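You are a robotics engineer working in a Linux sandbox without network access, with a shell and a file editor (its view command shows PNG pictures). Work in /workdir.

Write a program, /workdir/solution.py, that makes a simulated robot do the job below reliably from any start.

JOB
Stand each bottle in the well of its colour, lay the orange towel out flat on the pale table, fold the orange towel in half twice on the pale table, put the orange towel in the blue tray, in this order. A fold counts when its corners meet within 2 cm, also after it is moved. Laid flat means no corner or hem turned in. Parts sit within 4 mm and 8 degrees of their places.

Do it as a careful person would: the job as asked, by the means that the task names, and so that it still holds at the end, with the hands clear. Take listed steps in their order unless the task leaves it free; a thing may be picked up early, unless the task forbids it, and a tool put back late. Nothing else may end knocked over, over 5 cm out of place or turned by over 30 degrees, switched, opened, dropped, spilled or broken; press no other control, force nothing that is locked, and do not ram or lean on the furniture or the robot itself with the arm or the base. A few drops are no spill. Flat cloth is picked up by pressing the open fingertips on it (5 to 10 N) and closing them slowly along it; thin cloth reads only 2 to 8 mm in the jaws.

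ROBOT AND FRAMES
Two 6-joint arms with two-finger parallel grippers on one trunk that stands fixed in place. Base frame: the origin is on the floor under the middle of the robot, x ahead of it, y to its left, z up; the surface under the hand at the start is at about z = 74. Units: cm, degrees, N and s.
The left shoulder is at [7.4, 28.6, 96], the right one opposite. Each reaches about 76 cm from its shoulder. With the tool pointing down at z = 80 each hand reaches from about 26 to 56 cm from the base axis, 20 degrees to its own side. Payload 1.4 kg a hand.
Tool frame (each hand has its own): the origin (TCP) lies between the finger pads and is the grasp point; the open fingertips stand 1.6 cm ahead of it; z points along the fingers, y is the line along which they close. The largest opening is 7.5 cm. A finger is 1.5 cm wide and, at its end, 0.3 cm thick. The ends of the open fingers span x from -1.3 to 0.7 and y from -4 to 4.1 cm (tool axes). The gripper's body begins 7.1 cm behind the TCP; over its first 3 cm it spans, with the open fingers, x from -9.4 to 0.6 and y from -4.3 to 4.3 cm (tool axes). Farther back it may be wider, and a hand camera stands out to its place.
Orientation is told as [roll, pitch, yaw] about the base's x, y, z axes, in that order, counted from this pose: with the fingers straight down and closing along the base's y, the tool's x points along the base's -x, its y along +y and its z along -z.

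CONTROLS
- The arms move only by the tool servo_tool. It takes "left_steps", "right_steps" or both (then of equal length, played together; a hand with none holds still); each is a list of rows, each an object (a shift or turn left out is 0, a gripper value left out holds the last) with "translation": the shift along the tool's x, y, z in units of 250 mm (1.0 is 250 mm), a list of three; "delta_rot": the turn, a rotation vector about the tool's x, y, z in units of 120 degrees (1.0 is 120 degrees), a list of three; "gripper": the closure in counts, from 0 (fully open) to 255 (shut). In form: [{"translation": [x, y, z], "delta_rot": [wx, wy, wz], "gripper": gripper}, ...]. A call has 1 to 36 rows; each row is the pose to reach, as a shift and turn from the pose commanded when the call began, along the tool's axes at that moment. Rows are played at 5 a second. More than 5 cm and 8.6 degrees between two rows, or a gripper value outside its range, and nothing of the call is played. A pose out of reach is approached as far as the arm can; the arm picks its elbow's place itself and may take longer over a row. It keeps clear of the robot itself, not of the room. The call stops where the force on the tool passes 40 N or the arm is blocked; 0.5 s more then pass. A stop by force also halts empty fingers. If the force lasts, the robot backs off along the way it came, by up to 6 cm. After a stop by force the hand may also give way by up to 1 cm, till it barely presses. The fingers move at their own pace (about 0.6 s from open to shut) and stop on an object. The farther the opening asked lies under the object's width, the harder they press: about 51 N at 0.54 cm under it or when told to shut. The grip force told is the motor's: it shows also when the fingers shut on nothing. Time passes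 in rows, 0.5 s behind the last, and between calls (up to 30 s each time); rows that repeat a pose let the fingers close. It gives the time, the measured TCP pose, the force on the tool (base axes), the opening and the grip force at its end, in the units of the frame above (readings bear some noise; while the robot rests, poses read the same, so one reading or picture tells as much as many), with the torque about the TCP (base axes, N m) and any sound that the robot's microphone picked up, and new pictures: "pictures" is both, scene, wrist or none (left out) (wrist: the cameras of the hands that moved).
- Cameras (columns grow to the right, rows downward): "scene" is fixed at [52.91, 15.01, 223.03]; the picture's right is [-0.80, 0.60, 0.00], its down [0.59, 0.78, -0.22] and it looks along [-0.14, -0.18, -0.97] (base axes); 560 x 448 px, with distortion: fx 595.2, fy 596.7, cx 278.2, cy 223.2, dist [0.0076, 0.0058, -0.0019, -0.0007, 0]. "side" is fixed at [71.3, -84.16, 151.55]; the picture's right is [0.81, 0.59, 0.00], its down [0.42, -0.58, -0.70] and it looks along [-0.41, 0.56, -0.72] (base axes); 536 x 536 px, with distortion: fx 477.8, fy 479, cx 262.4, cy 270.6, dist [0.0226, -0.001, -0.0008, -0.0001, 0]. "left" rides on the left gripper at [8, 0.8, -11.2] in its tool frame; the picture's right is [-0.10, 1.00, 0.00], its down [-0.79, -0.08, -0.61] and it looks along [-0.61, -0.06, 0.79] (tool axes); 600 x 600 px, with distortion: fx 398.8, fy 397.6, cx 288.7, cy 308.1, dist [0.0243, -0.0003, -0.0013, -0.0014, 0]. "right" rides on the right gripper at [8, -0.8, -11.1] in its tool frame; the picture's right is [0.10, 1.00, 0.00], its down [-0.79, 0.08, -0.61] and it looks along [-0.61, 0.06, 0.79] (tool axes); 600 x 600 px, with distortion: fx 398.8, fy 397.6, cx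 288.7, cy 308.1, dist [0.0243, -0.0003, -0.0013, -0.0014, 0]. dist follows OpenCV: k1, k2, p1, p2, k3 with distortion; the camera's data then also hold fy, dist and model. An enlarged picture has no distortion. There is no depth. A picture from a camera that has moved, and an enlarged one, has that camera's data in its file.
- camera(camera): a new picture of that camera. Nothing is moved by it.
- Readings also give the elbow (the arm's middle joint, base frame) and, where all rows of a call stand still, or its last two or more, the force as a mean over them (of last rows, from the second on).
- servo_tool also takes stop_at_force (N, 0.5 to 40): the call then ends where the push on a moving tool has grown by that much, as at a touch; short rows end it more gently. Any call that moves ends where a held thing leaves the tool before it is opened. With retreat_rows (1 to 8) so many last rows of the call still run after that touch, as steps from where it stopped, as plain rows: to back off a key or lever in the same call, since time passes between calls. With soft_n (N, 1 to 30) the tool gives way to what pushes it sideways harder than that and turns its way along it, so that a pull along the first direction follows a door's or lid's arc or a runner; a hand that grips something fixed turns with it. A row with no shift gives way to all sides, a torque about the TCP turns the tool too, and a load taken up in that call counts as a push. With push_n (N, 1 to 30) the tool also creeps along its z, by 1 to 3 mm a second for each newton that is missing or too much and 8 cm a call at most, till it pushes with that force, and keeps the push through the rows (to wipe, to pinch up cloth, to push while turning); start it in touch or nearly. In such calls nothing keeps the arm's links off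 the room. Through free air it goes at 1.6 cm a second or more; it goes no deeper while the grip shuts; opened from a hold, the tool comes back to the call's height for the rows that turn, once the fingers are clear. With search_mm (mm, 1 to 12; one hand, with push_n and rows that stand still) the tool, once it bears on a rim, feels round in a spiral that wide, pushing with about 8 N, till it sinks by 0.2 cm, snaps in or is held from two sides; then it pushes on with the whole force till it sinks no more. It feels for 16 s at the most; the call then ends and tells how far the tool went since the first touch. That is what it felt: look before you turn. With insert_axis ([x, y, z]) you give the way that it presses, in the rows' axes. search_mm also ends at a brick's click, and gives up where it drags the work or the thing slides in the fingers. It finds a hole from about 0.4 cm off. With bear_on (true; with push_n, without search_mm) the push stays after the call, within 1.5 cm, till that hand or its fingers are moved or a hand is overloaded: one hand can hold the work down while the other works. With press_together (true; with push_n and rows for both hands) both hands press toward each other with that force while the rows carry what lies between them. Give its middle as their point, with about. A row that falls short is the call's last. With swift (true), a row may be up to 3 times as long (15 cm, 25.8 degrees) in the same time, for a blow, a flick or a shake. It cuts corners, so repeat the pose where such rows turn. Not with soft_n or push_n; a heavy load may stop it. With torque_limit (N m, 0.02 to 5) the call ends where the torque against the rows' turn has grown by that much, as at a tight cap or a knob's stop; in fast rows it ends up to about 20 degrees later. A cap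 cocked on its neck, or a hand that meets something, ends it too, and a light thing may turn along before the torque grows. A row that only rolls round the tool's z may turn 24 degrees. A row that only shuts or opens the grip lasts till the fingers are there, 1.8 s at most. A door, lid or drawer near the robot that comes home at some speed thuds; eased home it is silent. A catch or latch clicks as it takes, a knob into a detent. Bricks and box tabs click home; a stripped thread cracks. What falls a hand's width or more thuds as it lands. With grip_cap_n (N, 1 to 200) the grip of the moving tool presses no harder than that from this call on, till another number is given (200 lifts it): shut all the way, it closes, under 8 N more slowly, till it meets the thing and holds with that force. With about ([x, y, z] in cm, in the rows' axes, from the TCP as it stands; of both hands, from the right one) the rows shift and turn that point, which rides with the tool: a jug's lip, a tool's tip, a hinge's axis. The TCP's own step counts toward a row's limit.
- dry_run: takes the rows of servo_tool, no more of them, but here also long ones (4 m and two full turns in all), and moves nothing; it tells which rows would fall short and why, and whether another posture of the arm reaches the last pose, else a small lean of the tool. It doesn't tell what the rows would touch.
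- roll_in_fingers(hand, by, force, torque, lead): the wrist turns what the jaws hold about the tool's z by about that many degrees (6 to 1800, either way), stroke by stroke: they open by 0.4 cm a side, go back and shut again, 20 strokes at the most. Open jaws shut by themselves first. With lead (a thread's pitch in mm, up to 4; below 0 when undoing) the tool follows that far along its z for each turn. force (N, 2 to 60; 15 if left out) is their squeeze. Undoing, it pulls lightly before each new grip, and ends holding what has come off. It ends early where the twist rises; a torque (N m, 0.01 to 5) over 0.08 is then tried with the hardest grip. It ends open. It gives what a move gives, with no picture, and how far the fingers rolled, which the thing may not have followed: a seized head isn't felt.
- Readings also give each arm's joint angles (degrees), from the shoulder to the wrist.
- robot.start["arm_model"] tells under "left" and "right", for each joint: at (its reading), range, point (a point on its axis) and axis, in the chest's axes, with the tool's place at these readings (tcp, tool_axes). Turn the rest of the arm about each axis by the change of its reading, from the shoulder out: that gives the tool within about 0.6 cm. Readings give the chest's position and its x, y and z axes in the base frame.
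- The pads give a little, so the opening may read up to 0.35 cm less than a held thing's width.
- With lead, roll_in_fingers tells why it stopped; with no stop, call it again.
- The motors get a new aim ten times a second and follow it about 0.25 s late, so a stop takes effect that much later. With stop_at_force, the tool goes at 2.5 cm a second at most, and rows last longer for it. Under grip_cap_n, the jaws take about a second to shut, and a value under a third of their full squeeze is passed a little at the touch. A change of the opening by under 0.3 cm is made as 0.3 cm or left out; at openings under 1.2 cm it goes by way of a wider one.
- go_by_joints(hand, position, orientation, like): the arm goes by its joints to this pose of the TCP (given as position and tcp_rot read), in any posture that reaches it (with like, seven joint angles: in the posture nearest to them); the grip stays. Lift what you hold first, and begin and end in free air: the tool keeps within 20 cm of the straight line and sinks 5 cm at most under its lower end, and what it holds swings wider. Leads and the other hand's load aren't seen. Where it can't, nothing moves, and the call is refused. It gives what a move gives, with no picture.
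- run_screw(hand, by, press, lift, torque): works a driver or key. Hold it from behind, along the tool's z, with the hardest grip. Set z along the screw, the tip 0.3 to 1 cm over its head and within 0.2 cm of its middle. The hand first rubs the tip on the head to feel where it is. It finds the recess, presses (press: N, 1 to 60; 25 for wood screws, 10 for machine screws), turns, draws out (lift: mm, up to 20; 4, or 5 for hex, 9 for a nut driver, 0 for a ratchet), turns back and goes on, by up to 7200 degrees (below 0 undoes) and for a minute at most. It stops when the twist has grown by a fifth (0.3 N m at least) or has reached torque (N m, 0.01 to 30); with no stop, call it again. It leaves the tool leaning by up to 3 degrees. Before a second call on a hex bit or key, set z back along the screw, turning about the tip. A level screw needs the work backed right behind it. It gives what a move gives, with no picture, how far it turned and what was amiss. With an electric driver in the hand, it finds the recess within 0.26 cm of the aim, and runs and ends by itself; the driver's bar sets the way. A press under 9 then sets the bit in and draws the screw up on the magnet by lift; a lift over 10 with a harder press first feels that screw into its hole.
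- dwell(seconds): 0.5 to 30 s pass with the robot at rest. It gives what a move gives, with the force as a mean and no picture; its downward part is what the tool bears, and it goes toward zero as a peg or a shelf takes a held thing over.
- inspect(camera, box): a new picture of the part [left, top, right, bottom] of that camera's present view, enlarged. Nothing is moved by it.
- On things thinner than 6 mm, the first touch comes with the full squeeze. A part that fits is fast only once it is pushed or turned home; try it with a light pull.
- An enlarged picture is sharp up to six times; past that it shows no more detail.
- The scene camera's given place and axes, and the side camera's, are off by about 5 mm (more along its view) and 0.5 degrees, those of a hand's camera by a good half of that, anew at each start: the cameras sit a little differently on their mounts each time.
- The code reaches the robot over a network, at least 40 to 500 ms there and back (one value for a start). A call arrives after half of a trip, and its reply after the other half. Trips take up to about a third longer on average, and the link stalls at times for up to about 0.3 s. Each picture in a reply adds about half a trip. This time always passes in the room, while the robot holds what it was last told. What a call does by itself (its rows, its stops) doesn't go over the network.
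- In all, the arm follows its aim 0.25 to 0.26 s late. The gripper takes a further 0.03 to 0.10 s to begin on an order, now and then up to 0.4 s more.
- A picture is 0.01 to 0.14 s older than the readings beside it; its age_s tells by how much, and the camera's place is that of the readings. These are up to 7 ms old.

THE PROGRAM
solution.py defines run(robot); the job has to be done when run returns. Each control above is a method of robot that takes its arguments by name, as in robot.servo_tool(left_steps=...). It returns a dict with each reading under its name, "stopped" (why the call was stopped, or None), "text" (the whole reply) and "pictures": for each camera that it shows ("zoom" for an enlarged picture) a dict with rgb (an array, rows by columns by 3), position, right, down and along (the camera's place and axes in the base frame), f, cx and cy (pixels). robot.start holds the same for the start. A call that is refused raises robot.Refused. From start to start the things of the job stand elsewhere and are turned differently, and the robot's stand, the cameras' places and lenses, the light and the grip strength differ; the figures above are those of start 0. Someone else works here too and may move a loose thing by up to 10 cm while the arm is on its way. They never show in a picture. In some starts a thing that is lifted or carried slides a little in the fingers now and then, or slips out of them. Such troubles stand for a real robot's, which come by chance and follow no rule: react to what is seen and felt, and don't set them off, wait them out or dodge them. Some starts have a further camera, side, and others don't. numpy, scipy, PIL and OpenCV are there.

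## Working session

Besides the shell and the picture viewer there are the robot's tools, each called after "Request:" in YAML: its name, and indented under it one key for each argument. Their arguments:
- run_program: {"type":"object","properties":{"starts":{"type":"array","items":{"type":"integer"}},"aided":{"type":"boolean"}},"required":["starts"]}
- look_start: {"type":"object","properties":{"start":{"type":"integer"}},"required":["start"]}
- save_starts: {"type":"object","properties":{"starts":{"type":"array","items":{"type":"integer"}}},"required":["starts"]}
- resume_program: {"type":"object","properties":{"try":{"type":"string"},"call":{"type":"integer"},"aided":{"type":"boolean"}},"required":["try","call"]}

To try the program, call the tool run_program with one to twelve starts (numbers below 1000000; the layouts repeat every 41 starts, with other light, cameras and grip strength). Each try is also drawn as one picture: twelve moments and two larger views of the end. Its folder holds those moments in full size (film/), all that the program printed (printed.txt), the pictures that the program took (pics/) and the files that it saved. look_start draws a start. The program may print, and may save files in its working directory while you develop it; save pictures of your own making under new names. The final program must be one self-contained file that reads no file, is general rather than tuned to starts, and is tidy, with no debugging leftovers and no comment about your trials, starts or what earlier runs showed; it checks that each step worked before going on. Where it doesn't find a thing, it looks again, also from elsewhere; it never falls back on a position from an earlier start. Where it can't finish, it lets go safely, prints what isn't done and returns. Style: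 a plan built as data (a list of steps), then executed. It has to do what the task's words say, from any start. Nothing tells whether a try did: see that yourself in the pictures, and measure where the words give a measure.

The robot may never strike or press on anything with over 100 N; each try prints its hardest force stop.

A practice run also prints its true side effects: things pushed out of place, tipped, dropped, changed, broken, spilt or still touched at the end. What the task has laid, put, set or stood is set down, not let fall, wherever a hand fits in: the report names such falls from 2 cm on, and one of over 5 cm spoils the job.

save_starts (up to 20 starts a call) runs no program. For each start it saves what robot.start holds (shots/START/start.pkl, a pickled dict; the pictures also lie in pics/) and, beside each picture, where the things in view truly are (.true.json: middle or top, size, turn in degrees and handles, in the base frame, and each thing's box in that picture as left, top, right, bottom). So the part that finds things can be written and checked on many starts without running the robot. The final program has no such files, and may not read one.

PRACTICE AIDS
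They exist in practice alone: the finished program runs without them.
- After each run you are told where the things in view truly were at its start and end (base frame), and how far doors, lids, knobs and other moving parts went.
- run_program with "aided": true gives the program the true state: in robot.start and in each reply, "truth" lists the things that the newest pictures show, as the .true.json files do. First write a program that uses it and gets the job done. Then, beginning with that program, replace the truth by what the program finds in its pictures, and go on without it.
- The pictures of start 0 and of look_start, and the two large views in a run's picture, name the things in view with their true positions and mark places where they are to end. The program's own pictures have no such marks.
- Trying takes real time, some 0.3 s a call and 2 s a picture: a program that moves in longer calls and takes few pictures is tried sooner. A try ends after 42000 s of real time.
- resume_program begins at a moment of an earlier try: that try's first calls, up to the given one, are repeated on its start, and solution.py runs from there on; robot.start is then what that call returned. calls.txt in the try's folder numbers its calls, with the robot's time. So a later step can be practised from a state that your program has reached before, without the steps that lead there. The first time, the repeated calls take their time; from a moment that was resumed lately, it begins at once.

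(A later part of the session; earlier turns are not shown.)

```bash
cd /workdir; ls runs | sed 's/_start.*//' | uniq -c | tail -22 | tr '\n' ' '; ls dev
```

```text
      8 059       8 060      12 061       1 062      12 063       1 064       1 065      12 066      12 067      12 068      12 069      12 070      12 071      12 072       1 073       1 074      12 075      12 076      12 077      12 078      12 079      12 080 a.py
b1.py
b7.py
b8.py
build.py
c1.py
c2.py
c3.py
cal.pkl
col.py
common.py
d0.py
d1.py
d2.py
d3.py
d4.py
d5.py
d6.py
d7.py
dry.py
dry2.py
dry3.py
dry4.py
dry5.py
ds
ds.py
e1.py
ed.py
f1.py
f10.py
f11.py
f12.py
f2.py
f3.py
f4.py
f5.py
f7.py
f8.py
f9.py
fake.py
g.py
g1.py
g2.py
g3.py
g4.py
h1.py
h10.py
h11.py
h12.py
h2.py
h3.py
h4.py
h5.py
h6.py
h7.py
h8.py
h9.py
k.sh
kin.py
l.sh
last.sh
lay.py
lg.sh
m.py
mkres.py
mkvar.py
mv.py
p1.py
p2.py
s.py
s1.py
s2.py
sn.sh
sol.py
solution_063.py
v.py
w.sh
w1.py
w2.py
w3.py
w4.py
w5.py
w6.py
x1.py
x2.py
x3.py
x4.py
x5.py
x6.py
x7.py
y1.py
z1.py
z2.py
z3.py
```

```bash
cd /workdir && cat > dev/q1.py <<'E'
import sys,re,glob,numpy as np
for run in sys.argv[1:]:
  for d in sorted(glob.glob(f'/workdir/runs/{run}_start*')):
    out=[];step=''
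    for l in open(d+'/log.txt'):
        m=re.search(r'STEP (.*)',l)
        if m: step=m.group(1)
        m=re.search(r'TRUE \[(.*?)\] top (\S+) open (\S+)',l)
        if m and ('again' in step or 'put the towel' in step):
            c=np.array(m.group(1).split(),float).reshape(4,3)
            if c[:,2].max()<79 :
                D=np.linalg.norm(c[:,None,:2]-c[None,:,:2],axis=-1)
                out.append((step[:4]+step[-2:],D.max()))
    last={}
    for s,g in out: last[s]=g
    print(d.split('/')[-1],' '.join('%s:%.1f'%(s,g) for s,g in last.items()))
E
python3 dev/q1.py 075 076 077
```

```text
075_start1 fold 1:3.1 put  1:2.1
075_start10 fold 1:13.9 put  1:14.6
075_start11 fold 1:7.2 put  1:8.2
075_start12 fold 1:2.3 put  1:2.1
075_start13 fold 1:1.5 put  1:1.5
075_start2 
075_start3 fold 1:2.3 put  1:14.6
075_start4 fold 1:14.0 put  1:14.7
075_start5 fold 1:2.6 put  1:4.1
075_start6 fold 1:6.6 fold 2:13.1 put  1:13.9
075_start7 
075_start9 fold 1:2.0 put  1:2.4
076_start1 fold 1:1.7 put  1:2.0
076_start10 fold 1:23.2
076_start11 
076_start12 
076_start13 
076_start2 
076_start3 
076_start4 
076_start5 
076_start6 
076_start7 fold 1:29.5 fold 2:1.8 fold 3:29.6 fold 4:1.7
076_start9 
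077_start1 fold 1:2.2 put  1:2.5
077_start10 
077_start11 fold 1:1.9 put  1:5.8
077_start12 fold 1:29.9 fold 2:2.5 put  1:3.2
077_start13 fold 1:2.0 put  1:2.8
077_start2 
077_start3 fold 1:29.5 fold 2:2.3 put  1:4.0
077_start4 
077_start5 fold 1:1.8 put  1:4.6
077_start6 fold 1:2.3 put  1:2.5
077_start7 fold 1:2.5 put  1:3.8
077_start9 fold 1:2.2 put  1:15.9
```

```bash
cd /workdir && grep -nE "STEP|TROUBLE|STAND|INSERT|PART|before grip|bottle red" runs/080_start9/log.txt | cut -c1-170 | sed -n 1,60p | grep -B8 -A12 -m1 "missed the"; grep -A14 -m2 "STAND red" runs/080_start9/log.txt | cut -c1-200 | tail -16
```

```text
116:[94 132s] before grip red 0.05 [-0.19 -0.26  0.  ]
130:[105 151s] STAND red 0.39 left [ 0.74 -0.   -0.67] 5.0 [50. 36. 74.] True
133:[108 156s] before grip red 0.09 [-0.27 -0.73  0.  ]
139:[113 166s] TROUBLE stopped in row 4 (left hand): the held thing left the tool; the commanded pose is now the measured one 
144:[117 170s] bottle red [np.float64(0.31), np.float64(2.12), np.float64(1.92)] [50.47 25.19 74.  ] [0. 0. 1.]
145:[117 170s] STEP stand each bottle in its well 6
146:[117 170s] INSERT red 1.18 left [ 0.  0. -1.] 5.0
148:[119 176s] before grip red 0.1 [-0.24  1.52  0.  ]
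151:[121 182s] TROUBLE the left hand missed the red bottle 
157:[125 188s] bottle red [np.float64(0.31), np.float64(2.12), np.float64(1.92)] [50.47 25.18 74.  ] [0. 0. 1.]
158:[125 188s] STEP stand each bottle in its well 7
159:[125 188s] INSERT red 1.18 left [ 0.  0. -1.] 5.0
161:[127 193s] before grip red 0.11 [-0.25  1.58  0.  ]
164:[129 198s] TROUBLE the left hand missed the red bottle 
170:[133 204s] bottle red [np.float64(0.3), np.float64(2.12), np.float64(1.91)] [50.46 25.19 74.  ] [0. 0. 1.]
171:[133 204s] STEP stand each bottle in its well 8
172:[133 204s] INSERT red 1.18 left [ 0.  0. -1.] 5.0
174:[135 210s] before grip red 0.1 [-0.21  1.57  0.  ]
177:[137 215s] TROUBLE the left hand missed the red bottle 
183:[141 221s] bottle red [np.float64(0.31), np.float64(2.13), np.float64(1.91)] [50.48 25.18 74.  ] [0. 0. 1.]
184:[141 221s] STEP stand each bottle in its well 9
--
[105 151s] STAND red 0.39 left [ 0.74 -0.   -0.67] 5.0 [50. 36. 74.] True
[106 154s]    mv l tip [49.94 23.79 89.18] err [-0.05 -0.01 -0.19] 0.42 F [1.9 0.7 0.2] w 5.04   
[107 156s]    mv l tip [50.08 23.74 78.48] err [ 0.08 -0.06  0.06] 0.44 F [-0.4  0.3  1.3] w 5.04   
[108 156s] before grip red 0.09 [-0.27 -0.73  0.  ]
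[109 158s]    mv l tip [49.79 23.1  74.99] err [-0.04  0.03  0.07] 0.31 F [0.4 0.2 4.2] w 5.04   
[110 160s]    mv l tip [49.83 23.11 75.01] err [-0.    0.05  0.09] 0.26 F [-0.2 -0.1  2.8] w 2.73 {'grip_cap_n': 40}  
[111 162s]    mv l tip [49.79 23.09 89.2 ] err [-0.04  0.02 -0.18] 0.33 F [ 2.7  1.3 -0.9] w 2.73   
[112 164s]    mv l tip [49.97 26.49 89.12] err [ 0.44 -8.61  0.71] 67.21 F [-2.1 -0.2  0.4] w 0.04  stopped in row 4 (left hand): the held thing left the tool; the commanded pose is now the measured o
[113 166s]    mv l tip [49.82 23.06 89.4 ] err [-0.01 -0.01  0.02] 0.33 F [-1.6  0.2  1.2] w 0.04   
[113 166s] TROUBLE stopped in row 4 (left hand): the held thing left the tool; the commanded pose is now the measured one 
[114 167s]    mv l tip [49.79 23.07 89.31] err [-0.03  0.   -0.07] 0.16 F [0.5 0.6 0.2] w 3.94 {'grip_cap_n': 200}  
[114 167s]    mv r tip [ 22.72 -49.97  97.97] err [ 0.01 -0.05 -0.06] 0.12 F [ 0.2 -0.5 -0.1] w 3.89 {'grip_cap_n': 200}  
[115 170s]    mv l tip [19.11  7.32 98.02] err [ 0.12 -0.16 -0.01] 0.34 F [ 1.1 -2.2  0.6] w 3.94   
[117 170s] holder fit 1499 1567 0.12 [-0.03 -0.05  0.    0.    0.02 -0.29]
[117 170s] bottle red [np.float64(0.31), np.float64(2.12), np.float64(1.92)] [50.47 25.19 74.  ] [0. 0. 1.]
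```

```bash
cd /workdir && sed -n 146,152p runs/080_start9/log.txt | cut -c1-220; python3 dev/s2.py 4 440 080_start9:117:125; python3 - <<'E'
import sys;sys.path.insert(0,'/workdir/dev')
from v import *
for v in views('080_start9'):
    if 116<=v.n<=125:
        t=v.truth if hasattr(v,'truth') else None
        print(v.n,v.name,[ (k,x.get('middle'),x.get('top'),x.get('size'),x.get('turn')) for k,x in t.items() if 'red' in k])
E
```

```text
[117 170s] INSERT red 1.18 left [ 0.  0. -1.] 5.0
[118 176s]    mv l tip [50.42 25.02 88.89] err [-0.05 -0.07 -0.  ] 0.46 F [-3.3  1.6 -0.6] w 5.04   
[119 176s] before grip red 0.1 [-0.24  1.52  0.  ]
[120 179s]    mv l tip [50.26 26.61 77.68] err [ 0.03 -0.01  0.09] 0.33 F [0.1 0.2 0. ] w 5.04   
[121 182s]    mv l tip [50.22 26.61 77.53] err [-0.01 -0.   -0.07] 0.24 F [ 0.1 -0.1 -0.2] w 0.0 {'grip_cap_n': 40}  
[121 182s] TROUBLE the left hand missed the red bottle 
[122 183s]    mv l tip [50.21 26.61 77.53] err [-0.   -0.01 -0.08] 0.25 F [0.6 0.2 0.7] w 3.89 {'grip_cap_n': 200}  
3
116 scene [('red treatment bottle', None, None, [2.9, 2.9, 8.0], None)]
117 scene [('red treatment bottle', None, None, [2.9, 2.9, 8.0], None)]
119 left [('red treatment bottle', None, None, [2.9, 2.9, 8.0], None)]
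125 scene [('red treatment bottle', None, None, [2.9, 2.9, 8.0], None)]
```

View /workdir/viz/a.jpg

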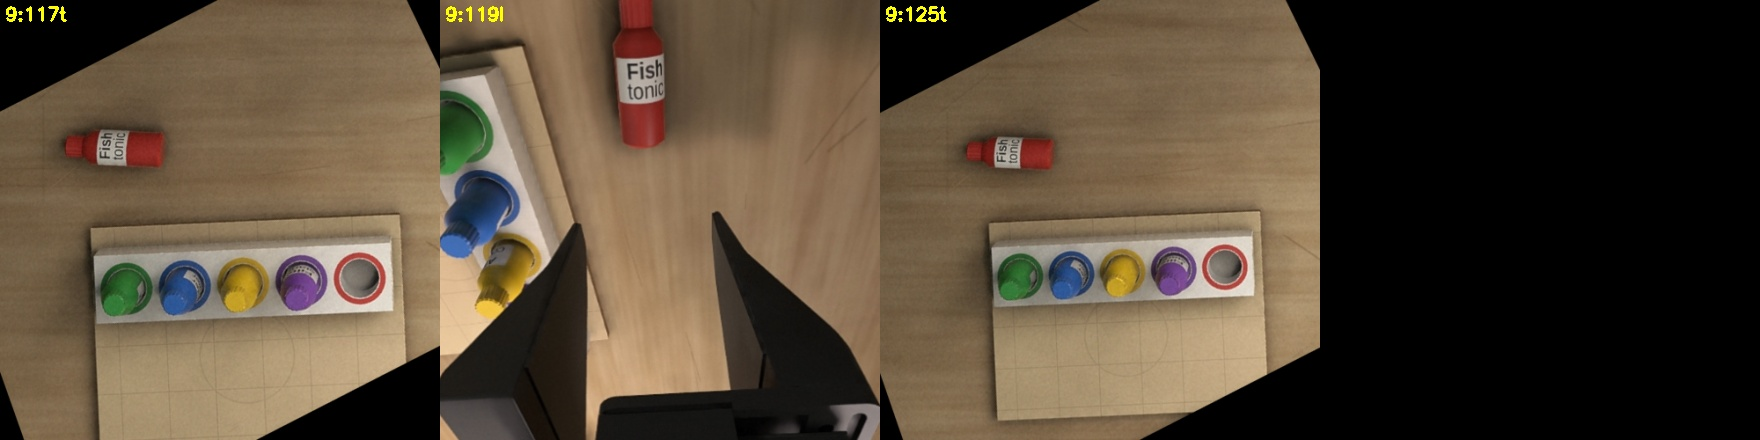

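```bash
cd /workdir && python3 dev/build.py >/dev/null; cat dev/v.py | head -30; python3 - <<'E'
import sys;sys.path.insert(0,'/workdir/dev')
import os;os.chdir('/tmp')
from v import *
from sol import *
V={v.n:v for v in views('080_start9')}
v=V[117];room=Room();room.wall=find_wall(V[116]);room.holder=find_holder(v);room.board=find_board(v,room.holder)
m=coloured(v,'red');region = placed(room.wall, rectangle(90, 100) + [0, -50.1, 2])
scale = v.K[0, 0] / norm(np.mean(region, axis=0) - v.pose.p)
parts=patches(m,0.25*scale**2)
apart = cv2.distanceTransform((~parts[0]).astype(np.uint8), cv2.DIST_L2, 3) / scale
for p in parts: print(p.sum()/scale**2, apart[p].min(), v.point(np.argwhere(p).mean(0)[::-1],75.5))
print(scale, v.K[0,0]/norm(v.pose.p-[50,28,75.5]), np.mean(region,0))
E
```

```text
#!/usr/bin/env python3
# v.py run cols size first last [name]: views from views.pkl
import sys,glob,cv2
sys.path.insert(0,'/workdir/dev')
from common import *
def views(run):
    import sol
    out=[]
    with open(f'/workdir/runs/{run}/views.pkl','rb') as f:
        while True:
            try: d=pickle.load(f)
            except EOFError: break
            v=sol.View(cv2.imdecode(d['jpg'],1),d['K'],sol.Pose(*d['pose']));v.balance=d['balance'];v.n=d['n'];v.name=d['name'];v.truth=d['truth'];v.tools={h:sol.Pose(*p) for h,p in d['tools'].items()};v.openings=d['openings'];out.append(v)
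    return out
if __name__=='__main__':
    a=sys.argv;V=[v for v in views(a[1]) if int(a[4])<=v.n<=int(a[5]) and (len(a)<7 or v.name in a[6:])]
    montage([v.rgb for v in V],int(a[2]),'/workdir/viz/a.jpg',[v.n for v in V],int(a[3]));print(len(V))
11.256622481244136 0.0 [50.16 25.51 75.5 ]
7.3146426494640195 2.951945274192714 [50.39 30.77 75.5 ]
4.705873546896557 19.573289516402966 [39.38  7.61 75.5 ]
11.779760594536665 12.112403346424571 [22.   -5.35 76.  ]
```

```bash
cd /workdir && python3 dev/s2.py 6 320 080_start3:255:425 080_start12:225:260 080_start6:259:372 -- scene; sed -n 464,481p runs/080_start3/log.txt | cut -c1-200
```

```text
29
[299 504s] STEP lay the towel out flat 4
[299 504s] take corners 2.29 {'left': (np.float64(50.0), array([-0.05, -0.1 , -0.99])), 'right': (np.float64(-61.0), array([-0.03,  0.1 , -0.99]))}
[300 511s]    mv l tip [33.84  2.13 88.92] err [0.16 0.08 0.03] 0.59 F [ 2.2 -2.3  0.3] w 5.81   
[300 511s]    mv r tip [ 30.03 -24.63  89.12] err [-0.27  0.01  0.22] 0.73 F [ 0.4 -0.7  1.5] w 5.85   
[301 513s]    mv l tip [33.86  2.05 79.64] err [ 0.18 -0.    0.1 ] 0.46 F [-0.1  0.3  0.9] w 5.81   
[301 513s]    mv r tip [ 30.15 -24.61  79.77] err [-0.15  0.02  0.23] 0.7 F [0.3 0.2 0.9] w 5.85   
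[302 513s] confirm left 2.5 73 0
[302 513s] confirm left -2.5 72 0
[303 513s] confirm right 2.5 73 0
[303 513s] confirm right -2.5 73 0
[304 515s]    mv l tip [33.84  2.04 74.92] err [ 0.17 -0.01  0.38] 0.41 F [ 0.5 -0.1  5.8] w 5.8   
[304 515s]    mv r tip [ 30.15 -24.68  74.64] err [-0.16 -0.04  0.1 ] 0.68 F [-0.5  0.3  0.8] w 5.85   
[305 519s]    mv l tip [35.38  0.48 74.22] err [-0.41  0.38 -0.27] 1.43 F [-2.8  4.7  9.2] w 0.0 {'push_n': 6, 'insert_axis': [-0.10449264397394827, 0.02617694830787315, 0.9941810975534691]}  
[306 522s]    mv r tip [ 31.9  -22.97  74.09] err [-0.86  0.18 -0.33] 1.88 F [-2.4 -1.6 11.9] w 0.42 {'push_n': 6, 'insert_axis': [-0.10449264397394827, -0.02617694830787315, 0.9941810975534691]}  
[306 522s] dragged [array([-0.77,  0.13, -0.76]), array([-0.88,  0.44, -0.6 ])]
[307 524s]    mv l tip [35.78 -0.   77.15] err [ 0.34 -0.44 -0.56] 0.31 F [ 1.4 -0.2 -1.7] w 0.0   
[307 524s]    mv r tip [ 32.6  -23.19  77.18] err [ 0.62 -0.21 -0.4 ] 0.36 F [ 0.7 -0.3 -1.8] w 0.41   
[307 524s] TROUBLE the left hand holds no cloth 
```

View /workdir/viz/a.jpg

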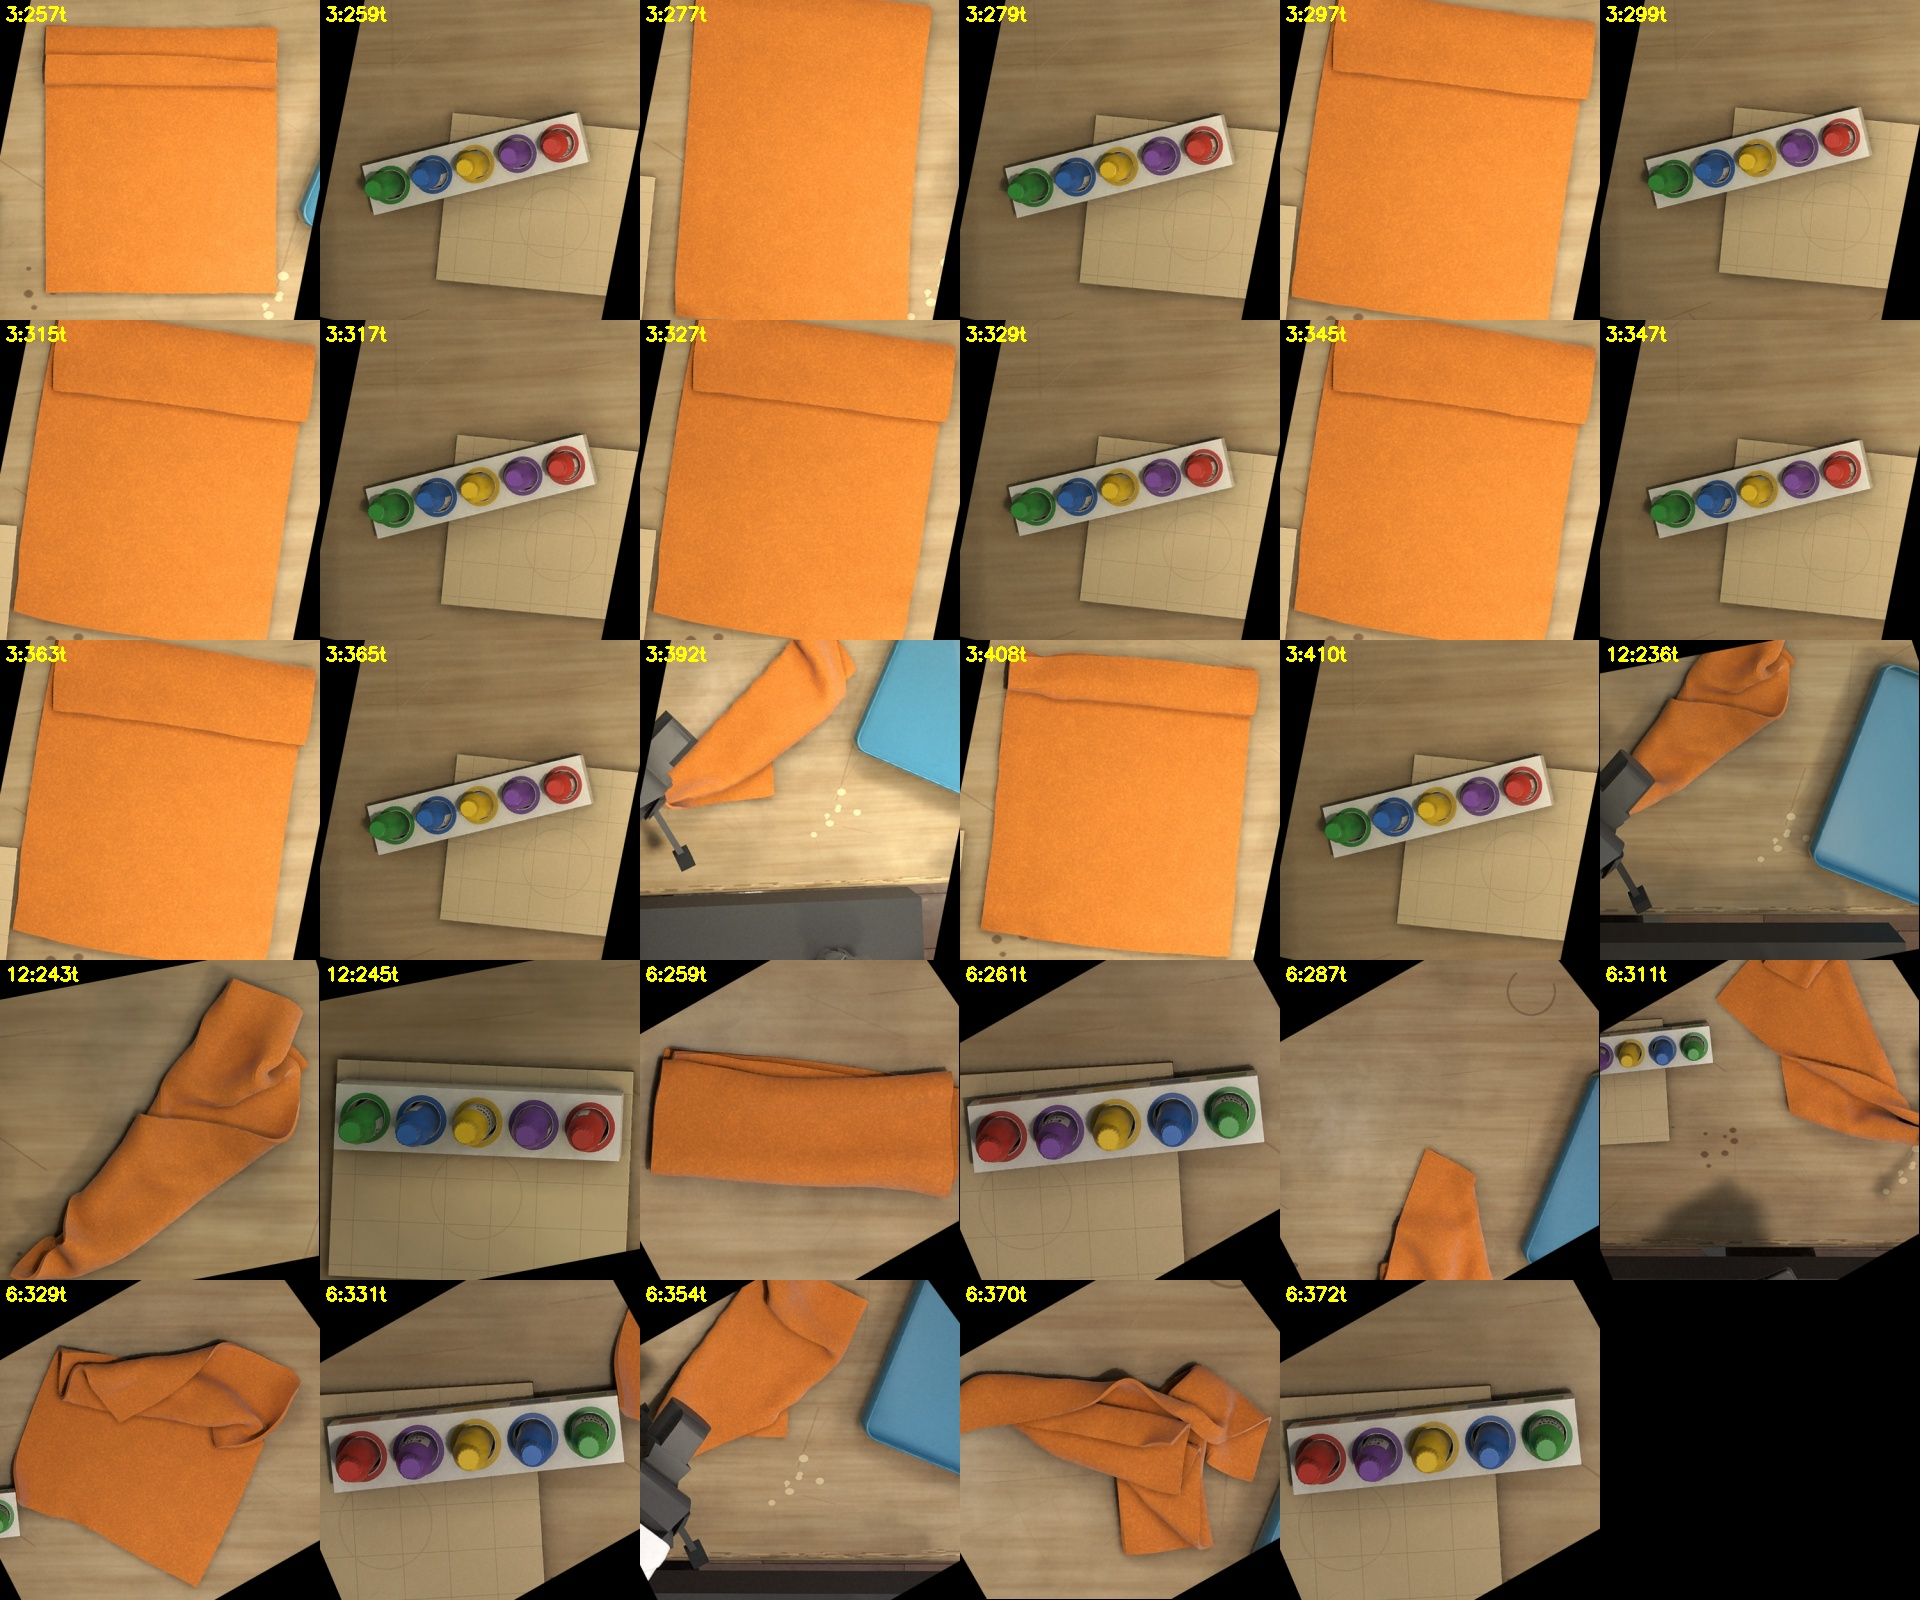

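```bash
cd /workdir && grep -A2 -E "^\[277 .*TOWEL" runs/080_start3/log.txt | cut -c1-220; cat src/p6_towel_see.py; python3 dev/f8.py 080 | cut -c1-220
```

```text
[277 459s] TOWEL area 1228.07 at [ 45.22 -15.65] -4.54 sides [28.85 41.49 29.61 41.57] ragged 0.47 flaws [0.1, 0.4, 0.1, 0.6]
[277 459s]       TRUE [ 21.7 -29.4  74.5  25.3  -0.6  74.3  63.2  -4.6  74.3  59.4 -33.5  74.3] top 75.3 open 0.92 gaps03,12,01,23 [37.92 38.11 29.02 29.15]
[277 459s] TOP 1.0 [0.06 0.2 ] [0.12 0.04] [0.08 0.22] [0.04 0.03] 1 inf
# ---------------------------------------------------------------- seeing the towel

TOWEL_LENGTH, TOWEL_WIDTH, LAYER = 44.8, 29.8, 0.6
# Points of the outline, anticlockwise and a quarter of a cm apart, and which of them are truly
# the towel's edge rather than that of the picture or of an arm.
Outline = namedtuple("Outline", "points sure")
# inward halves the corner; flaw is near 0 where it is square and sharp, with straight sides.
Corner = namedtuple("Corner", "point inward angle flaw")
# Corners and sides run anticlockwise from the near left; ragged is the outline's distance from them.
Sheet = namedtuple("Sheet", "pose corners sides ragged")


def find_towel(view, hidden, height=LAYER):
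    """The towel's outline in a view; hidden tells which points of the table cannot be seen."""
    orange = coloured(view, "orange")
    parts = patches(morph(mask_from_above(view, orange, TABLE), cv2.MORPH_OPEN, 3), 900)
    if not parts:
        raise Trouble("the orange towel is not in sight")
    extent = TABLE.point(np.argwhere(parts[0]))
    grid = Grid(extent.min(0) - 5, extent.max(0) + 5, 0.08)
    mask = morph(mask_from_above(view, orange, grid, TABLE_Z + 0.7 * height), cv2.MORPH_OPEN, 2)
    points = traced(mask, grid)
    beside = points + 0.7 * unit(np.cross(np.roll(points, -2, 0) - np.roll(points, 2, 0), UP))
    on_wood = minimum_filter1d(sample(wooden(view), view.pixel(beside)), 7, mode="wrap") > 0.9
    return Outline(points, view.shows(points, 4) & (on_wood | ~hidden(points)))


def traced(mask, grid):
    contours = cv2.findContours(mask.astype(np.uint8), cv2.RETR_EXTERNAL, cv2.CHAIN_APPROX_NONE)[0]
    if not contours:
        raise Trouble("the orange towel cannot be made out")
    points = smoothed(grid.point(max(contours, key=cv2.contourArea)[:, 0, ::-1]), 2)
    along = np.r_[0, np.cumsum(norm(np.diff(points, axis=0)))]
    return np.stack([np.interp(np.arange(0, along[-1], 0.25), along, v) for v in points.T], -1)


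def sharp_edges(shade, step):
    """How much more a picture changes across a short line than it does round about."""
    offsets, rises = at_height(step * (np.indices((31, 31)).T - 15), 0), []
    for facing in range(0, 180, 12):
        across, along, _ = (offsets @ turn("z", facing)).T
        kernels = (across * np.exp(-(across / width) ** 2 - (along / 0.7) ** 2) for width in (0.13, 0.45))
        fine, broad = (cv2.filter2D(shade, -1, kernel / np.sum(kernel * across)) for kernel in kernels)
        rises.append(np.minimum(abs(fine), (fine - broad) * np.sign(fine)))
    return np.max(rises, axis=0)


def find_top(view, outline, height):
    """The outline of the towel's top layer, whose edges shade the layers under it."""
    grid, z = Grid(outline.points.min(0) - 2, outline.points.max(0) + 2, 0.08), TABLE_Z + height
    cloth = mask_from_above(view, coloured(view, "orange"), grid, z)
    green = view.from_above(view.rgb[..., 1].astype(np.float32), grid, z)
    edges = sharp_edges(np.log(green + 10), grid.step)
    plain = morph(cloth & (edges < 2.4 * np.median(edges[cloth])), cv2.MORPH_ERODE, 3)
    points = traced(morph((patches(plain) or [plain])[0], cv2.MORPH_DILATE, 6) & cloth, grid)
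    return Outline(points, view.shows(points, 4))


def smoothed(loop, sigma):
    return gaussian_filter1d(loop, sigma, axis=0, mode="wrap")


def area_within(points):
    return np.cross(points, np.roll(points, -1, 0))[:, 2].sum() / 2


def find_corners(outline):
    """All places where the outline juts out."""
    loop = smoothed(outline.points, 1.2)
    near, middle, far = (np.array([np.roll(loop, -k, 0), np.roll(loop, k, 0)]) for k in (4, 10, 16))
    sides = unit(far - near)
    angle = (bearing(sides[1]) - bearing(sides[0])) % 360
    bent = norm(np.cross(middle - near, sides)).sum(0)
    blunt = norm(np.cross(outline.points - near, sides)).sum(0)
    flaw = ((angle - 88) / 15) ** 2 + (bent / 0.2) ** 2 + (np.maximum(blunt - 0.25, 0) / 0.3) ** 2
    jut = (bearing(middle[1] - loop) - bearing(middle[0] - loop)) % 360
    peaks = ((jut == minimum_filter1d(jut, 21, mode="wrap")) & (jut < 155)
             & minimum_filter1d(outline.sure, 17, mode="wrap"))
    inward = unit(np.cross(UP, middle[0] - middle[1]))
    return [Corner(outline.points[k], inward[k], angle[k], flaw[k]) for k in np.flatnonzero(peaks)]


def sight_lowest(view):
    """The line of sight to the lowest point of the hanging towel, if that is in view."""
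    mask = morph(coloured(view, "orange"), cv2.MORPH_OPEN, 3)
    for part in patches(mask, 1500):
        rays = unit(view.ray(np.argwhere(part)[:, ::-1]))
        if rays[:, 2].max() > 0.4:
            dbg_lowest(view, mask, unit(rays[rays[:, 2] < rays[:, 2].min() + 0.015].mean(0)))  #dbg
            return view.pose.p, unit(rays[rays[:, 2] < rays[:, 2].min() + 0.015].mean(0))
    return None


def crossing(sights, guess):
    """The point nearest to lines of sight, and by how much they miss it; guess settles what they leave open."""
    def misses(point):
        return np.array([np.cross(point - eye, ray) for eye, ray in sights])

    point = least_squares(lambda point: np.append(misses(point), 0.06 * (point - guess)[:2]), guess).x
    return point, norm(misses(point)).max()


def edge_between(left, right):
    """A frame in the middle of an edge, with its y toward the left end."""
    return frame(at_height((left + right) / 2, TABLE_Z), bearing(left - right) - 90)


def fit_sheet(outline):
    """The four-sided figure that is nearest to an outline."""
    facing = (cv2.minAreaRect(outline.points[:, :2].astype(np.float32))[2] + 45) % 90 - 45
    corners = outline.points[(outline.points @ heading(facing + 135 + 90 * np.arange(4)).T).argmax(0)]
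    sides = np.roll(corners, -1, 0) - corners
    inside = np.cross(unit(sides), outline.points[:, None] - corners)[..., 2].min(1)
    facing = bearing(sides[1] - sides[3] + np.cross(UP, sides[0] - sides[2]))
    return Sheet(frame(corners.mean(0), facing), corners, norm(sides), abs(inside).max())


def find_far_edge(outline, near, width):
    """The frame of the edge that stays on the table while the one at near is lifted."""
    points = outline.points[outline.sure]
    points = points[local(near, points)[:, 0] > 12]
    if len(points) < 40:
        raise Trouble("the towel's far edge is not in sight")
    guess = Pose(placed(near, [np.percentile(local(near, points)[:, 0], 85), 0, 0]), near.R)
    points = points[local(guess, points)[:, 0] > -9]
    spread = np.array([5, 2, 0, 0, 0, 8])

    def misses(values):
        seen = local(moved(guess, values * spread), points)
        return np.r_[np.maximum(seen[:, 0], abs(seen[:, 1]) - width / 2) / 0.3, values]

    return moved(guess, spread * least_squares(misses, np.zeros(6), loss="soft_l1").x)


def corner_reach(points, pose, radius=1.0):
    """How far points reach outward along both axes of a frame, at its far and its near corners."""
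    seen = local(pose, points)[:, :2] * np.array([[1, 1], [1, -1], [-1, 1], [-1, -1]])[:, None]
    return np.array([q[norm(q - q[q.sum(1).argmax()]) < radius].max(0) for q in seen])
080_start1 span25.9 SHAKE1021 DRAW_1349 FLAT@531s !
080_start10 ! ! span26.0 SHAKE1037 DRAW_1347 FLAT@415s
080_start11 ! span24.9 SHAKE1084 DRAW_1344 FLAT@311s !
080_start12 ! ! span24.4 SHAKE780 DRAW_1342 FLAT@656s
080_start13 ! ! span26.2 SHAKE1077 ! DRAW_1347 FLAT@454s
080_start2 span25.9 SHAKE1024 DRAW_1286 SHAKE963 DRAW_1314 FLAT@487s ! ! ! ! ! ! ! ! ! ! ! ! ! ! ! ! ! ! ! ! ! ! ! ! ! ! ! ! ! ! ! ! ! ! ! ! ! ! ! ! ! ! ! ! ! ! ! ! ! ! ! ! ! ! ! ! ! ! ! ! ! ! ! ! ! ! ! ! ! ! ! ! ! ! ! !
080_start3 ! ! span26.1 SHAKE1022 DRAW_1228 SHAKE1072 ! ! ! span22.2 SHAKE1001 DRAW_1345 FLAT@778s
080_start4 ! span26.4 SHAKE1117 DRAW_1347 FLAT@398s !
080_start5 span27.3 SHAKE1080 DRAW_1338 FLAT@516s
080_start6 ! span26.8 SHAKE1071 DRAW_1361 FLAT@352s span25.0 SHAKE768 span21.8 SHAKE341
080_start7 span25.5 SHAKE1110 DRAW_1338 FLAT@417s
080_start9 ! ! ! ! ! ! ! ! ! ! ! ! ! ! ! ! ! ! ! ! ! ! ! ! ! ! span23.5 SHAKE1025
```

```bash
cd /workdir && for d in runs/079_start* runs/080_start*; do grep -H -E "MEASURED 2" $d/log.txt | head -2 | sed 's/runs.//; s/.log.txt//' | cut -c1-130; done; echo; for s in 1 13 11 10 5 4 7; do echo "start $s"; awk '/MEASURED 2/{f=1} f&&/TOP |layers|STEP/' runs/080_start$s/log.txt | head -8 | cut -c1-110 | grep -v STEP; done; grep -A3 "^SECOND_FOLD" src_bak079/p8_towel.py | head -2
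```

```text
079_start1:[122 262s] MEASURED 2 [-0.1 -1.2] [ 0.03 -0.34] [-0.53 -0.44] [-0.55 -0.79] 1.21
079_start10:[130 273s] MEASURED 2 [-0.24 -0.33] [-0.96 -0.78] [-0.88 -0.43] [-0.77 -0.41] 1.24
079_start11:[122 253s] MEASURED 2 [ 0.07 -0.23] [ 0.02 -0.55] [ 0.11 -0.04] [ 0.24 -0.39] 0.55
079_start13:[121 244s] MEASURED 2 [ 0.73 -1.28] [ 0.01 -0.24] [-0.29  0.64] [-0.06 -0.72] 2.17
079_start4:[122 242s] MEASURED 2 [ 0.4  -0.59] [-0.5   0.26] [ 0.63 -0.28] [-0.28  0.24] 0.72
079_start5:[137 302s] MEASURED 2 [ 0.19 -0.26] [ 0.03 -0.47] [ 0.3  -0.28] [ 0.12 -0.37] 0.48
079_start6:[168 343s] MEASURED 2 [0.01 0.03] [ 0.09 -0.34] [-0.87 -0.03] [-0.67 -1.01] 1.21
079_start7:[121 261s] MEASURED 2 [ 0.2  -0.08] [-0.02 -0.9 ] [-0.1  -0.01] [-0.37 -0.18] 0.9
080_start1:[353 608s] MEASURED 2 [ 0.2  -0.79] [ 0.14 -0.57] [ 0.37 -0.75] [ 0.45 -0.13] 0.84
080_start10:[280 490s] MEASURED 2 [ 0.56 -0.28] [-0.1 -0.6] [0.59 0.01] [ 0.47 -0.38] 0.63
080_start11:[223 383s] MEASURED 2 [ 0.3  -0.71] [-0.36 -0.04] [ 0.08 -1.21] [-0.71 -0.03] 1.21
080_start12:[374 739s] MEASURED 2 [ 0.68 -1.29] [-0.66  0.47] [-0.06  0.09] [ 1.47 -0.56] 2.37
080_start13:[316 531s] MEASURED 2 [ 0.03 -0.97] [-0.36  0.3 ] [-0.22 -0.32] [ 0.87 -0.57] 1.5
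080_start2:[328 561s] MEASURED 2 [ 0.12 -0.71] [-0.35  0.23] [-0.48 -0.36] [-1.31 -0.08] 1.32
080_start3:[468 855s] MEASURED 2 [ 0.83 -0.29] [ 0.28 -0.3 ] [0.01 0.11] [ 0.07 -0.61] 0.91
080_start4:[280 468s] MEASURED 2 [ 0.01 -0.7 ] [-0.77 -0.07] [-0.06 -0.13] [ 0.03 -0.43] 0.88
080_start5:[333 597s] MEASURED 2 [-1.12 -0.19] [-0.15 -0.83] [-1.02  0.1 ] [ 0.57 -0.84] 1.14
080_start6:[259 421s] MEASURED 2 [-0.11 -1.09] [-0.25 -0.1 ] [-1.06  0.08] [ 1.16 -1.61] 2.07
080_start7:[272 492s] MEASURED 2 [ 0.7  -0.38] [-0.19 -0.03] [ 0.91 -0.56] [-1.09 -0.31] 1.14

start 1
[353 608s] TOP 0.9 [0.03 0.78] [0.57 0.15] [0.04 0.54] [0.09 0.11] 4 0.84
[367 636s] TOP 0.9 [0.1  0.77] [0.6  0.18] [0.05 0.61] [0.06 0.16] 4 0.84
[379 658s] layers [1.33, 1.36] [array([ 0.17, -0.11,  1.38]), array([0.06, 0.08, 1.62])]
[392 674s] TOP 0.89 [0.01 0.59] [0.85 0.21] [0.21 0.56] [0.34 0.14] 4 0.84
[399 680s] TOP 0.89 [0.02 0.56] [0.88 0.17] [0.24 0.51] [0.39 0.15] 4 0.84
start 13
[316 531s] TOP 0.89 [1.2  0.17] [0.33 0.73] [0.03 0.16] [-0.03  0.5 ] 4 1.5
[330 556s] TOP 0.89 [1.19 0.24] [0.34 0.72] [-0.    0.15] [-0.04  0.49] 4 1.5
[342 577s] layers [1.23, 1.32] [array([ 0.22, -0.05,  1.31]), array([0.03, 0.  , 1.04])]
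[355 591s] TOP 0.91 [0.91 0.13] [-0.02  0.25] [0.11 0.18] [0.1  0.52] 4 1.5
[371 614s] TOP 0.9 [ 0.27 -0.05] [0.44 0.19] [0.1  0.85] [0.13 0.19] 4 1.5
start 11
[223 383s] TOP 0.88 [0.42 1.3 ] [0.91 0.36] [-0.   0.6] [-0.    0.34] 4 1.21
[237 410s] TOP 0.88 [0.44 1.37] [0.89 0.34] [0.   0.66] [0.01 0.3 ] 4 1.21
[249 431s] layers [1.22, 1.36] [array([ 0.29, -0.14,  1.01]), array([ 0.14, -0.06,  1.62])]
[262 445s] TOP 0.87 [0.29 0.98] [1.02 0.24] [0.18 0.6 ] [0.12 0.26] 4 1.21
[269 451s] TOP 0.88 [0.3  1.01] [1.01 0.24] [0.18 0.57] [0.13 0.26] 4 1.21
start 10
[280 490s] TOP 0.89 [1.79 0.11] [0.12 0.48] [0.22 0.14] [0.23 0.09] 4 0.63
[294 515s] TOP 0.89 [1.73 0.11] [0.12 0.5 ] [0.2  0.15] [0.22 0.06] 4 0.63
[307 538s] layers [1.1, 1.3] [array([ 0.43, -0.19,  0.99]), array([ 0.25, -0.07,  1.49])]
[320 554s] TOP 0.88 [1.36 0.08] [-0.11  0.25] [0.35 0.14] [0.33 0.05] 4 0.63
[334 579s] TOP 0.88 [ 0.75 -0.07] [0.48 0.21] [0.33 1.22] [0.39 0.2 ] 4 0.63
start 5
[333 597s] TOP 0.88 [1.22 0.23] [0.01 0.74] [0.07 0.3 ] [0.05 0.23] 4 1.14
[348 628s] TOP 0.88 [1.31 0.21] [0.02 0.74] [0.04 0.3 ] [0.05 0.21] 4 1.14
[361 653s] layers [1.04, 1.32] [array([ 0.33, -0.16,  1.4 ]), array([0.11, 0.26, 0.56])]
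[374 671s] TOP 0.9 [0.86 0.27] [-0.08  0.44] [0.18 0.21] [0.13 0.15] 4 1.14
[389 699s] TOP 0.91 [0.29 0.06] [ 0.32 -0.02] [0.22 1.05] [ 0.19 -0.02] 4 1.14
start 4
[280 468s] TOP 0.89 [0.99 0.17] [0.17 0.46] [-0.06  0.19] [-0.09  0.3 ] 4 0.88
[294 493s] TOP 0.89 [0.98 0.16] [0.17 0.48] [-0.05  0.15] [-0.09  0.33] 4 0.88
[307 515s] layers [1.16, 0.92] [array([ 0.48, -0.2 ,  1.33]), array([-0.  ,  0.16,  1.36])]
[320 529s] TOP 0.88 [0.76 0.22] [0.75 0.2 ] [0.03 0.14] [0.05 0.63] 4 0.88
[327 533s] TOP 0.88 [0.78 0.2 ] [0.76 0.19] [0.04 0.11] [0.08 0.7 ] 4 0.88
start 7
[272 492s] TOP 0.84 [-0.01  0.41] [1.29 0.57] [0.19 0.54] [0.27 0.37] 4 1.14
[286 519s] TOP 0.84 [-0.04  0.42] [1.33 0.55] [0.26 0.54] [0.27 0.41] 4 1.14
[299 544s] layers [0.89, 1.09] [array([ 0.4 , -0.05,  0.67]), array([0.11, 0.2 , 1.02])]
[312 561s] TOP 0.83 [-0.23  0.28] [2.41 1.5 ] [0.32 0.55] [0.35 0.16] 4 1.14
[327 587s] TOP 0.86 [0.22 2.02] [0.45 0.16] [ 0.34 -0.13] [0.76 0.16] 4 1.14
SECOND_FOLD = Fold(2, (4.4, 6.7, 8.0), 2.7, [(1.5, 5), (4, 7)],
                   [(-6.5, 8), (-3.5, 6.5), (-1.5, 4.3)], (0.5, 0.4), 0.2, 0.3)
```

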